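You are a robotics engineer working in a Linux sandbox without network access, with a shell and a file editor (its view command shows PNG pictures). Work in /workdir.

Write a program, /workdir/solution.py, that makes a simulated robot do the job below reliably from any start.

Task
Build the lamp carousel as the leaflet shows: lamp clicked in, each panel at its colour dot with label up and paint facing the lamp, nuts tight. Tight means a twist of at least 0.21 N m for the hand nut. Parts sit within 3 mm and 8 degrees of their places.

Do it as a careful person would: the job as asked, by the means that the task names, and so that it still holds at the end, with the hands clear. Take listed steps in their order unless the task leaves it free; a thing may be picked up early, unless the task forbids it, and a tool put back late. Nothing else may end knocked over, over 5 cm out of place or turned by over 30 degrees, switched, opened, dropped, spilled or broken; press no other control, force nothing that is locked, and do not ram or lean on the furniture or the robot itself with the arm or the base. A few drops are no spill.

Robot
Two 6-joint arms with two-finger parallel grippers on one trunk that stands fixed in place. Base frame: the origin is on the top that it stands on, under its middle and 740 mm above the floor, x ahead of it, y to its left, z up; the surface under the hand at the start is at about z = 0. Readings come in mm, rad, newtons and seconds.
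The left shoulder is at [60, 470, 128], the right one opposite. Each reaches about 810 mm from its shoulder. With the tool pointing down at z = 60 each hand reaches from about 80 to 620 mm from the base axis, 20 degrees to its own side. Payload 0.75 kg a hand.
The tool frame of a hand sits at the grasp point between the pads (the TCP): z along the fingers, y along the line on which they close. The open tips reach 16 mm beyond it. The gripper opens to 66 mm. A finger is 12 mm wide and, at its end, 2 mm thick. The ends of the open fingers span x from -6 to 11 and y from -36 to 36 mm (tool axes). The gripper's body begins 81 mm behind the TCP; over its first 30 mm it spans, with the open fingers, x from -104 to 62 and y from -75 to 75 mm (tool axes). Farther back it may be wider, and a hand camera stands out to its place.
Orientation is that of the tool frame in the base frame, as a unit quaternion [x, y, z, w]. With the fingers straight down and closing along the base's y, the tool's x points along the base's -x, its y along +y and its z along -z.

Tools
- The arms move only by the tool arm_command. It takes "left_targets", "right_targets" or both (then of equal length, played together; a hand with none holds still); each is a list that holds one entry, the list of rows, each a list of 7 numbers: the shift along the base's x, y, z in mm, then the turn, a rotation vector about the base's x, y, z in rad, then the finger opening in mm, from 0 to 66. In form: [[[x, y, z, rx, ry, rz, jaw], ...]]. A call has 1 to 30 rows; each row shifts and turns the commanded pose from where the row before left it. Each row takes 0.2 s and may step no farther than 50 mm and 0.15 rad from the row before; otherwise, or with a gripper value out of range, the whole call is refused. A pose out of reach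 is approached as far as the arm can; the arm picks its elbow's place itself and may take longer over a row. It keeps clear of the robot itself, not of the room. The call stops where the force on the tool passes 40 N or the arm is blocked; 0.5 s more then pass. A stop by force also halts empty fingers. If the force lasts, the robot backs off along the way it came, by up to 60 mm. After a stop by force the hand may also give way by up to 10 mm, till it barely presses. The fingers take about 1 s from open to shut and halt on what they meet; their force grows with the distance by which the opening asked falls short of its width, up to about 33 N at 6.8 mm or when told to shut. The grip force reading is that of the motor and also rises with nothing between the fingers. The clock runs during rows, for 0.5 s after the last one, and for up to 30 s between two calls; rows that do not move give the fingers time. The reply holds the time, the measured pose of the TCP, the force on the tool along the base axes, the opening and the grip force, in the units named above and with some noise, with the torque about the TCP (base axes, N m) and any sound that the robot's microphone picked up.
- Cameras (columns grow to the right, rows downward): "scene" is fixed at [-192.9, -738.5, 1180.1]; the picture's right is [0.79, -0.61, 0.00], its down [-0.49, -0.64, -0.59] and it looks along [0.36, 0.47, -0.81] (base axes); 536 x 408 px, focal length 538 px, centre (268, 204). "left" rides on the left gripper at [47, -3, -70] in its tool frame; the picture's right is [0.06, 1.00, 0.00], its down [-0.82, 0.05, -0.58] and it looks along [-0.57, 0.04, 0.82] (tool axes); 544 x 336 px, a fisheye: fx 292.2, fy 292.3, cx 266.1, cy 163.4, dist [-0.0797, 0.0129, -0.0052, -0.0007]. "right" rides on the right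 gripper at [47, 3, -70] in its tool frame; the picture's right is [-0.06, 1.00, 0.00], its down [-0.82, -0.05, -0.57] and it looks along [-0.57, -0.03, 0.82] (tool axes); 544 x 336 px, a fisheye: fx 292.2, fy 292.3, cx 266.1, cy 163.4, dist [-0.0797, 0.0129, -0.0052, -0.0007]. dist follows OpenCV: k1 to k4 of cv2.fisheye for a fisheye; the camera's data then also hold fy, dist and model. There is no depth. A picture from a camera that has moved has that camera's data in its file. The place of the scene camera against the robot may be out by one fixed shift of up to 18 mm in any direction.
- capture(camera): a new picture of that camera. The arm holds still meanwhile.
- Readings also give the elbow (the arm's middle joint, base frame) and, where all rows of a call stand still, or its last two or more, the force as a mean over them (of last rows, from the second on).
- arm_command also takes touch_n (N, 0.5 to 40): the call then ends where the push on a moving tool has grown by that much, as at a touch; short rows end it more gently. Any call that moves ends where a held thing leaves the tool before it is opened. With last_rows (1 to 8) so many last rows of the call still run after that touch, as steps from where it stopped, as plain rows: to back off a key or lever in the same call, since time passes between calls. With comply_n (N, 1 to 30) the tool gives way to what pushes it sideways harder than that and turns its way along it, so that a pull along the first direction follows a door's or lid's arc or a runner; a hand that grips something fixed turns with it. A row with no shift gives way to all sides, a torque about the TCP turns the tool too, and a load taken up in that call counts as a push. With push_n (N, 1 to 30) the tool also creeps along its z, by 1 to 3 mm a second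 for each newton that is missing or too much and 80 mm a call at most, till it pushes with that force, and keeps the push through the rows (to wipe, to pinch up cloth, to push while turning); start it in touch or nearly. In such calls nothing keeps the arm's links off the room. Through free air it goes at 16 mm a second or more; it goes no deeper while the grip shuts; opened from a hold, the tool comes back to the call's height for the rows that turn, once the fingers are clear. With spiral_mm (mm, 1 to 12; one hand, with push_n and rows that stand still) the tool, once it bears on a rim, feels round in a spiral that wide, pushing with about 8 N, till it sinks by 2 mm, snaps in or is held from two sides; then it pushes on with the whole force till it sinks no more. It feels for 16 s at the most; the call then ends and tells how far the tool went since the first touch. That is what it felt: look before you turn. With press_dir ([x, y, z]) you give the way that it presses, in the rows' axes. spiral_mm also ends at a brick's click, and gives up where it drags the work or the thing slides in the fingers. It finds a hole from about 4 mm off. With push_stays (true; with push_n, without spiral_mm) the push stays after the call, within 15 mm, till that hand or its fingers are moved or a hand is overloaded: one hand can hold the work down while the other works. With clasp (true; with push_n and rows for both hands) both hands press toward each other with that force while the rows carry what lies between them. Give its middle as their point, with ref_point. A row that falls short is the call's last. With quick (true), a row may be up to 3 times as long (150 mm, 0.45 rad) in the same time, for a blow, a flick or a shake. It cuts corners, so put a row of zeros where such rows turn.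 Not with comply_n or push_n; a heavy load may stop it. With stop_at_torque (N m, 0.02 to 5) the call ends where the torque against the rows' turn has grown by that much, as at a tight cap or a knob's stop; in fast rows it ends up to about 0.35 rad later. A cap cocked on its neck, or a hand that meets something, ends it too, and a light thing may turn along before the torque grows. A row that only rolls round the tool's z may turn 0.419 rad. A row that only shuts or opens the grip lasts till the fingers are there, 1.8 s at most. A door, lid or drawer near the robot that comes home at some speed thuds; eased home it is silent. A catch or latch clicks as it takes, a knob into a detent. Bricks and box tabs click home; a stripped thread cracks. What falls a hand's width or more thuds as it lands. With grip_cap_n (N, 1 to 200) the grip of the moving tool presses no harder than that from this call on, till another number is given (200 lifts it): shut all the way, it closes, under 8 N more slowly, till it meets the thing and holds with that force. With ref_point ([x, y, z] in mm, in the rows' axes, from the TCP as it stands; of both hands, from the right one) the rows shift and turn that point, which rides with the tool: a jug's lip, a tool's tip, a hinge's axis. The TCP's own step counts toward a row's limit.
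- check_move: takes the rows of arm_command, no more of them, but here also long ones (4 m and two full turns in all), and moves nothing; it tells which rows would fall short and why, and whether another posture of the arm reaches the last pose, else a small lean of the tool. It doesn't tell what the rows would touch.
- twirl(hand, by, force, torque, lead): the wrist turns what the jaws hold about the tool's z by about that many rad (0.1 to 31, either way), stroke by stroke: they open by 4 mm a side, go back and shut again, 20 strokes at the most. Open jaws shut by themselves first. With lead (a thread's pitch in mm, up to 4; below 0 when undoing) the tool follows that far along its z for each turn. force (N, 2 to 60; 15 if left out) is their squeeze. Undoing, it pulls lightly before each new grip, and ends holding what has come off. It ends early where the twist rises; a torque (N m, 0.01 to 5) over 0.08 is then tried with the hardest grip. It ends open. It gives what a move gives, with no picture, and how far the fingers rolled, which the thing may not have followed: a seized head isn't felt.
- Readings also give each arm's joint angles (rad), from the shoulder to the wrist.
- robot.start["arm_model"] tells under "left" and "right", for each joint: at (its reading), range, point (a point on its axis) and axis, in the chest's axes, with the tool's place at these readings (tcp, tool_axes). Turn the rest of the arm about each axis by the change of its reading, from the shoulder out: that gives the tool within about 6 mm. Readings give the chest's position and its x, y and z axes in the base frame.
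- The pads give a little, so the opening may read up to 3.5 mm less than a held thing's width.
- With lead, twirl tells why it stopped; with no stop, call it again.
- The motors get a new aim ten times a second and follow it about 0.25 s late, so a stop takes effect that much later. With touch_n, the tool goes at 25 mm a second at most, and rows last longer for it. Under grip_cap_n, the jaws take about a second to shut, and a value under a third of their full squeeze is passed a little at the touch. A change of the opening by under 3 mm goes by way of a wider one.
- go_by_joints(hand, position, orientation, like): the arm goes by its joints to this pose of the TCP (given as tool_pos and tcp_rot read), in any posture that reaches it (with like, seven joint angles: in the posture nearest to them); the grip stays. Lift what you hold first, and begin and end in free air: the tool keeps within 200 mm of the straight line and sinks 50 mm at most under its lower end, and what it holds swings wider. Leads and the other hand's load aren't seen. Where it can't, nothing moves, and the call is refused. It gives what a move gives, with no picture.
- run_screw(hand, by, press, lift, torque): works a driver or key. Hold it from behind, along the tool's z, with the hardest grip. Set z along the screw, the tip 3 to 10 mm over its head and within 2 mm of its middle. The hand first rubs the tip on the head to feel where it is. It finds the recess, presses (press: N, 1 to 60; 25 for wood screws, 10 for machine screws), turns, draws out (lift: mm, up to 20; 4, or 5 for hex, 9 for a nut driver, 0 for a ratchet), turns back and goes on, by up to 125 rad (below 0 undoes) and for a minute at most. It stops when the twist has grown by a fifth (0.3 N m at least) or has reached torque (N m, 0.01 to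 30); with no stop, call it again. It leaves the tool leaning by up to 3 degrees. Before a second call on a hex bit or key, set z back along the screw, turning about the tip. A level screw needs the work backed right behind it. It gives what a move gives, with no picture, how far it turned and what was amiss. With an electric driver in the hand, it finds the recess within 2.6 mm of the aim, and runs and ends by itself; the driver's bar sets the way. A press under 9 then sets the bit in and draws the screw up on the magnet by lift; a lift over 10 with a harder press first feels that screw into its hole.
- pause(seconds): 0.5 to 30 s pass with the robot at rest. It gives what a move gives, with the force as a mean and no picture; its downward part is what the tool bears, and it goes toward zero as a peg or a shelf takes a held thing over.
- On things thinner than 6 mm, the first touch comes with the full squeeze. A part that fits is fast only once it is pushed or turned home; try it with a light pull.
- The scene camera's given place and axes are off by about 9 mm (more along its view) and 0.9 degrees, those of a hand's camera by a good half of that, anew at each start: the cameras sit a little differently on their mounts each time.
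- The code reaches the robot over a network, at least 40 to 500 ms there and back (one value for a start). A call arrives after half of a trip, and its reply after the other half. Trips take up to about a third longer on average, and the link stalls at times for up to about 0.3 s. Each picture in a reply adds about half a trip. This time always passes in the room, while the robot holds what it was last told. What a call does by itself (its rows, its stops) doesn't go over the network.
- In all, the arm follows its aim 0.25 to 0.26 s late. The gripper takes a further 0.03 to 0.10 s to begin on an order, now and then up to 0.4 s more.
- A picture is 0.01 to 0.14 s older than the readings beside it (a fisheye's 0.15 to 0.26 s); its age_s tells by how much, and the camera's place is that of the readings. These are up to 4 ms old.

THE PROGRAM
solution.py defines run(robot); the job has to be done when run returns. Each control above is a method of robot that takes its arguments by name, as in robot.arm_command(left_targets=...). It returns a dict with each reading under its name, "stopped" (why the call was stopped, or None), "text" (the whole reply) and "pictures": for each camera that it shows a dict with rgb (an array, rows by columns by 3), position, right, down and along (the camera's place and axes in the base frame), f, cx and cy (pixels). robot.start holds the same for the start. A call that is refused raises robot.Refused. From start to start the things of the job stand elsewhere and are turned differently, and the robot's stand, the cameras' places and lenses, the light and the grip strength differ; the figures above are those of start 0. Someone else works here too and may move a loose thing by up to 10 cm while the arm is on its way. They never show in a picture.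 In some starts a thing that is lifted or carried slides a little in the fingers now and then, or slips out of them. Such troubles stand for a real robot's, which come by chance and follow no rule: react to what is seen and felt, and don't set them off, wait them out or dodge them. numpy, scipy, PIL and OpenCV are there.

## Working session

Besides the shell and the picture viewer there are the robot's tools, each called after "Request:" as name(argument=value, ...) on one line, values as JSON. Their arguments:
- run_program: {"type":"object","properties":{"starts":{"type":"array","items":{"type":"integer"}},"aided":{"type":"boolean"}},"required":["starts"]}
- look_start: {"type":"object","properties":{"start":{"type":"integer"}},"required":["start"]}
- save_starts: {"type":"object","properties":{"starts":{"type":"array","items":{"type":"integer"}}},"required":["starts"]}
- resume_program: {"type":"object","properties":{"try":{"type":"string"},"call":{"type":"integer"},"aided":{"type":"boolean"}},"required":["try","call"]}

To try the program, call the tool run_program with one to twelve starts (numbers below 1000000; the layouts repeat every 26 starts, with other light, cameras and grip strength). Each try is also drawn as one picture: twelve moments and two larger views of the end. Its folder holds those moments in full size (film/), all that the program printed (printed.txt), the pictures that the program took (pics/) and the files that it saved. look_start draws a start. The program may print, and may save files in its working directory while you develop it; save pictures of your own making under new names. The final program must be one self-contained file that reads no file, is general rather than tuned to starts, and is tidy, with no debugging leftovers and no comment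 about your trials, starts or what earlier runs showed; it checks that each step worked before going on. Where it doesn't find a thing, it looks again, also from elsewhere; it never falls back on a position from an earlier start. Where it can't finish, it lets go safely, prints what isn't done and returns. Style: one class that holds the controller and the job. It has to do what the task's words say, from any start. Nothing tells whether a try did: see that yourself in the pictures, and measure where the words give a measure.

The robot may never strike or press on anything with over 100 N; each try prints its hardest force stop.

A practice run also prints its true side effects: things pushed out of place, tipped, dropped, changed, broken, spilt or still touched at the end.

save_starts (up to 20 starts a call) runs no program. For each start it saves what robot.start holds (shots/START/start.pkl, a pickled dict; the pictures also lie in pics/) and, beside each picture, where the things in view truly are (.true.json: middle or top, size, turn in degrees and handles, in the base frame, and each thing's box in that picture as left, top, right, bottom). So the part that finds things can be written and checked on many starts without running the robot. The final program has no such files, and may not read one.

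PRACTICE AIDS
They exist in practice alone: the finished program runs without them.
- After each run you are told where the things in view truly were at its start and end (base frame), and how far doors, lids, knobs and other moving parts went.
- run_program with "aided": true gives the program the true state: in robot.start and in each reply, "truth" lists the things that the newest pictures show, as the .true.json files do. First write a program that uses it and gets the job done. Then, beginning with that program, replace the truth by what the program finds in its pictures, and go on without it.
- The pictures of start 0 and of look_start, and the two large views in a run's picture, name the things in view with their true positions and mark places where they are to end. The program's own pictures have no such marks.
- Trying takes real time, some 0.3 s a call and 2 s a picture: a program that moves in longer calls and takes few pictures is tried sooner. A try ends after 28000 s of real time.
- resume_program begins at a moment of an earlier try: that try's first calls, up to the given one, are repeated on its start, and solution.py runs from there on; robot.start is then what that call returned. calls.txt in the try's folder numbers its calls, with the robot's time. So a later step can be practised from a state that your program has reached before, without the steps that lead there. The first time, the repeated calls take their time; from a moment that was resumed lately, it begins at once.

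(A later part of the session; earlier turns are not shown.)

```bash
cd /workdir; git init -q 2>/dev/null; cat > .gitignore <<'E'
runs
shots
pics
start0
tmp/*.png
tmp/*.pk
E
git add -A >/dev/null 2>&1; git commit -qm "state before survey" 2>&1 | tail -1
python3 - <<'E'
import re,glob,collections,numpy as np
S=collections.defaultdict(list)
for f in glob.glob('/workdir/runs/01[3-7]_*/dev.txt'):
    for l in open(f):
        m=re.search(r'([lr]) sees (.*) n(\d+) sh([\d.]+) sur([\d.]+)',l)
        if m: S[re.sub(r'\w+ panel$','panel',m[2])].append((int(m[3]),float(m[4]),float(m[5])))
for k,v in S.items():
    v=np.array(v); print(f'{k:12s}',len(v),'n',np.percentile(v[:,0],[2,10,50]),'share',np.percentile(v[:,1],[2,10,50,90]).round(2),'sur',np.percentile(v[:,2],[50,90,98]).round(1))
E
grep -v "sees hand" runs/017_start2/dev.txt | sed -n 20,95p | cut -c1-170
```

```text
bash: line 135: git: command not found
base         335 n [ 26.44 101.4  207.  ] share [0.68 0.73 0.8  0.9 ] sur [1.1 3.7 6.6]
panel rack   24 n [28.  29.3 37. ] share [0.9  0.94 0.96 0.99] sur [ 2.1  6.2 10.3]
panel        166 n [13.2 28.  53. ] share [0.48 0.56 0.8  0.94] sur [ 3.7 19.6 40.8]
lamp rack    24 n [12.  13.6 49. ] share [0.88 0.94 0.98 1.  ] sur [ 5.  24.6 51.7]
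lamp         12 n [77.76 84.8  97.  ] share [0.57 0.59 0.64 0.77] sur [3.2 5.  6.2]
narrow tube  19 n [53. 57. 67.] share [0.36 0.39 0.56 0.94] sur [2.  5.1 7.4]
spacer       158 n [36. 39. 64.] share [0.63 0.7  0.96 1.  ] sur [ 2.  11.3 19.7]
left         18 n [102. 102. 104.] share [0.71 0.72 0.75 0.77] sur [0.2 0.3 0.5]
ring         39 n [38. 38. 55.] share [0.68 0.69 0.77 0.9 ] sur [ 2.1  9.8 24. ]
nut          6 n [48. 48. 48.] share [0.46 0.48 0.5  0.54] sur [1.5 3.4 4.5]
right        6 n [104. 104. 104.] share [0.74 0.75 0.77 0.8 ] sur [0.1 0.2 0.2]
wide tube    21 n [60.4 63.  75. ] share [0.63 0.8  0.85 1.  ] sur [ 1.2  8.3 10.6]
lid          11 n [58. 58. 63.] share [0.25 0.31 0.65 0.9 ] sur [12.6 68.2 85.1]
[20 47s cpu6]   r sees base n204 sh0.71 sur0.6 [0.9 1.1 0.6] [ 0.1 -0.1 -0. ] sg [1.9 1.8 1.8] [0.3 0.3 0.2]
[21 54s cpu6] travel r [ 250. -370.  290.] q [ 0.48 -0.46  1.8   0.    1.78 -0.03] miss [-0.6 -0.6  0.1] [ 0.  -0.3  0.2] 
[21 54s cpu6] ===  spacer right merit 0.5303167550046606 lean 32.00000010812172 final
[22 56s cpu7] travel l [250. 370. 290.] q [-0.48 -0.45  1.8   0.01  1.81  0.05] miss [-0.4 -0.3  0.7] [ 0.2  0.2 -0.3] 
[23 57s cpu7] jaw r 26.0 -> 26.0 0.1
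[24 60s cpu7] travel r [ 398. -256.  166.] q [ 0.69 -0.14  2.04 -0.37  0.78  0.71] miss [ 1.7 -2.2  0.2] [-0.   0.6  0.2] 
[25 60s cpu7]   r sees lamp rack n15 sh0.87 sur0.9 [-2.1 -1.4 -0.3] [ 0.   0.1 -0.6] sg [3.2 3.1 1.6] [0.3 0.3 1.1]
[25 60s cpu7]   r sees spacer n49 sh1.00 sur7.2 [ 1.9 -0.1 -2.2] [ 0.2  0.2 -0.3] sg [1.2 1.1 1.4] [0.6 0.6 0.4]
[26 63s cpu7] slide r [ 1.9  0.8 -0.9] miss [-0.1  0.9  1. ]
[27 64s cpu7] slide r [ 0.1 -0.9 -1. ] miss [-0.5  0.6  0. ]
[28 64s cpu7]   r sees lamp rack n13 sh1.00 sur0.4 [ 0.2 -0.6  0.1] [-0.1 -0.   0.2] sg [0.9 1.6 0.5] [0.3 0.2 0.4]
[28 64s cpu7]   r sees spacer n49 sh1.00 sur1.5 [ 0.2  0.1 -0.4] [-0.1  0.  -0. ] sg [0.6 0.4 0.5] [0.1 0.3 0.3]
[29 66s cpu7] slide r [ 13.    1.4 -19.7] miss [ 0.4 -2.3  0.5]
[30 68s cpu7] slide r [  7.4   3.7 -13.2] miss [-1.1 -1.4 -1.7]
[31 69s cpu7] slide r [ 4.8  2.  -4.2] miss [ 1.2 -1.1 -0.1]
[32 71s cpu7] slide r [-1.2  1.1  0.1] miss [-0.4  0.7  0.4]
[33 72s cpu7] slide r [ 0.4 -0.7 -0.4] miss [-0.3  0.6  0.4]
[34 74s cpu8] slide r [ 0.3 -0.6 -0.4] miss [0.2 1.  0.8]
[35 75s cpu8] slide r [-0.2 -1.  -0.8] miss [0.2 0.9 0.7]
[36 76s cpu8] jaw r 0.0 -> 13.0 32.9
[37 78s cpu8] slide r [ 0.  0. 40.] miss [-1.4 -1.  -3.4]
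[38 80s cpu8] slide r [1.4 1.  3.4] miss [0.2 0.2 0.6]
[39 80s cpu8]   r sees spacer n36 sh1.00 sur1.0 [ 0.1 -0.1  0.8] [-0.  -0.3 -0. ] sg [1.8 1.3 0.9] [0.6 0.8 1.7]
[40 88s cpu9] travel r [329.  22. 284.] q [ 1.07  0.37  0.97  0.    1.25 -0.01] miss [-0.3 -0.1 -0.2] [-0.  -0.2  0. ] 
[41 88s cpu10]   r no view of base
[41 88s cpu10]   r sees spacer n36 sh1.00 sur1.3 [ 0.6 -0.  -0.1] [-0.  -0.2 -0. ] sg [0.9 0.2 0.3] [0.1 0.6 1.7]
[42 94s cpu11] travel l [356. 160. 282.] q [-0.54  0.11  1.37 -0.57  1.53  1.38] miss [ 1.   1.9 -1.1] [-0.3  0.4  0.2] 
[43 94s cpu11]   r no view of base
[43 94s cpu11]   r sees spacer n36 sh1.00 sur0.5 [ 0.2 -0.  -0.1] [-0.  -0.1  0. ] sg [0.8 0.2 0.3] [0.1 0.5 1.7]
[44 94s cpu11]   l sees base n358 sh0.70 sur3.4 [ 2.3 -0.8 -1.5] [ 0.1 -0.4  0.2] sg [2.2 1.8 1.8] [0.3 0.3 0.3]
[44 94s cpu11]   l sees spacer n67 sh0.76 sur6.6 [-4.8 -0.2 -0.7] [ 0.   0.5 -0.1] sg [1.9 2.  1.3] [0.3 0.6 1.8]
[45 97s cpu11] slide r [ 1.5  2.7 -4.7] miss [1.2 1.2 1.1]
[46 98s cpu11] slide r [-1.2 -1.2 -1.1] miss [-0.4 -0.4 -0.6]
[47 100s cpu11] slide r [0.4 0.4 0.6] miss [-0.2  0.2 -0.4]
[48 101s cpu11] slide r [ 0.2 -0.2  0.4] miss [-0.1  0.2 -0.3]
[49 101s cpu12]   r no view of base
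[49 101s cpu12]   r sees spacer n36 sh1.00 sur0.3 [ 0.2 -0.  -0. ] [-0. -0. -0.] sg [0.7 0.3 0.3] [0.1 0.4 1.7]
[50 101s cpu12]   l sees base n356 sh0.69 sur0.3 [ 0.1 -0.  -0. ] [ 0.  -0.1  0. ] sg [0.2 0.3 0.3] [0.1 0.1 0.1]
[50 101s cpu12]   l sees spacer n67 sh0.79 sur2.4 [-0.9 -0.6 -0.6] [ 0.  -0.1 -0.2] sg [0.8 0.7 0.6] [0.2 0.4 1.8]
[51 104s cpu12] slide r [-0.1  1.   1.1] miss [-0.7 -0.4  0.3]
[52 105s cpu12] slide r [ 0.7  0.4 -0.3] miss [-1.3  0.1 -0.6]
[53 107s cpu12] slide r [ 1.3 -0.1  0.6] miss [-0.9  0.3 -0.4]
[54 108s cpu12] slide r [ 0.9 -0.3  0.4] miss [-0.7  0.4 -0.3]
[55 110s cpu12] slide r [ 0.7 -0.4  0.3] miss [0.5 0.3 0.2]
[56 110s cpu12]   r no view of base
[56 110s cpu12]   r sees spacer n36 sh1.00 sur0.2 [ 0.2  0.  -0. ] [-0.  -0.1  0. ] sg [0.7 0.3 0.3] [0.1 0.4 1.8]
[57 110s cpu13]   l sees base n352 sh0.72 sur0.4 [ 0.2 -0.1 -0.1] [ 0.  -0.1  0. ] sg [0.5 0.5 0.5] [0.1 0.1 0.1]
[57 110s cpu13]   l sees spacer n67 sh0.84 sur4.8 [-1.3 -0.1 -1. ] [0.  0.1 0. ] sg [0.7 0.5 0.5] [0.2 0.4 1.8]
[58 113s cpu13] slide r [-0.4  0.9  0.8] miss [ 0.2 -0.2  0.2]
[59 113s cpu13]   r no view of base
[59 113s cpu13]   r sees spacer n36 sh1.00 sur0.2 [ 0.2 -0.   0. ] [-0. -0. -0.] sg [0.6 0.3 0.3] [0.1 0.4 1.8]
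[60 113s cpu13]   l sees base n350 sh0.73 sur2.7 [-0.3 -0.1  0. ] [-0.  -0.   0.1] sg [0.2 0.3 0.3] [0.1 0.1 0.1]
[60 113s cpu13]   l sees spacer n67 sh0.77 sur0.8 [-0.3  0.2 -0.2] [ 0.1 -0.1  0. ] sg [0.6 0.5 0.4] [0.2 0.4 1.8]
[61 116s cpu13] slide r [-0.1  0.4 -3.5] miss [ 0.3  1.7 -0.4]
[61 116s cpu13] lower 138.5 0 [  1.59   0.6  138.13  -0.15  -0.07   0.41] [2.9, 3.2, 2.0]
[62 117s cpu13] slide r [-0.3 -1.7 -5.1] miss [-0.   1.8  2.6]
[62 117s cpu13] lower 133 0 [  1.6    0.94 135.64   0.    -0.38   0.44] [2.7, 6.3, 3.9]
[63 119s cpu13] slide r [ 0.  -1.8 -2.5] miss [0.2 1.8 2.5]
[63 119s cpu13] lower 133 1 [  1.67   0.73 135.66  -0.05  -0.48   0.43] [1.3, 3.4, 2.0]
[64 124s cpu14] lower 133 2 [  1.23   1.22 135.83  -0.1   -0.42   0.37] [-1.0, -5.1, -1.8]
[65 129s cpu14] lower 133 3 [  1.91   1.44 136.02  -0.1   -0.46   0.36] [-1.0, -1.8, -1.7]
[65 129s cpu14] NOT DOWN
[65 129s cpu14] seated [  1.91   1.44 136.02  -0.1   -0.46   0.36]
[66 130s cpu14] jaw r 24.0 -> 23.9 0.0
[67 132s cpu14] slide r [-11.2 -20.6  38.4] miss [-0.2 -0.1 -5.9]
[68 132s cpu14]   l sees base n308 sh0.75 sur0.4 [ 0.1 -0.2  0. ] [-0.  -0.1  0. ] sg [0.4 0.4 0.4] [0.1 0.1 0.1]
[68 132s cpu14]   l sees spacer n64 sh0.05 sur7.1 [ 0.3 -1.1  0. ] [ 1.  1. -0.] sg [0.7 0.6 1. ] [0.6 1.1 0.6]
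[68 132s cpu14] left [-0.  0. -0.  0.  0.  0.]
[68 132s cpu14] TRUE spacer [([316.0, 67.0, 28.0], 137.0, 70), ([433.0, -303.0, 67.0], -80.0, 0)] est [330.   25.1  16. ]
[68 132s cpu14] CHECKPOINT spacer68
[68 132s cpu14] ===  spacer right merit 0.6968465842418062 lean 16.000000207866513 final
[69 138s cpu14] travel l [250. 370. 290.] q [-0.5  -0.45  1.81  0.02  1.8   0.03] miss [ 0.5 -1.   1.3] [-0.1 -0.  -0.2] 
[70 139s cpu14] jaw r 26.0 -> 25.8 0.0
[71 143s cpu14] travel r [ 422. -309.  171.] q [ 0.42 -0.04  1.83  0.01  1.06 -0.03] miss [-2.1 -0.  -1.1] [-0.  -0.3 -0.4] 
[72 143s cpu15]   r sees lamp rack n53 sh0.98 sur12.7 [-1.8 -1.   2.8] [-0.  -0.1  0.7] sg [1.3 1.3 1.2] [0.2 0.2 0.4]
[72 143s cpu15]   r sees spacer n68 sh0.95 sur11.4 [ 0.8  0.5 -1. ] [ 0.4 -0.9  0.1] sg [0.5 0.6 0.4] [0.6 0.6 0.1]
```

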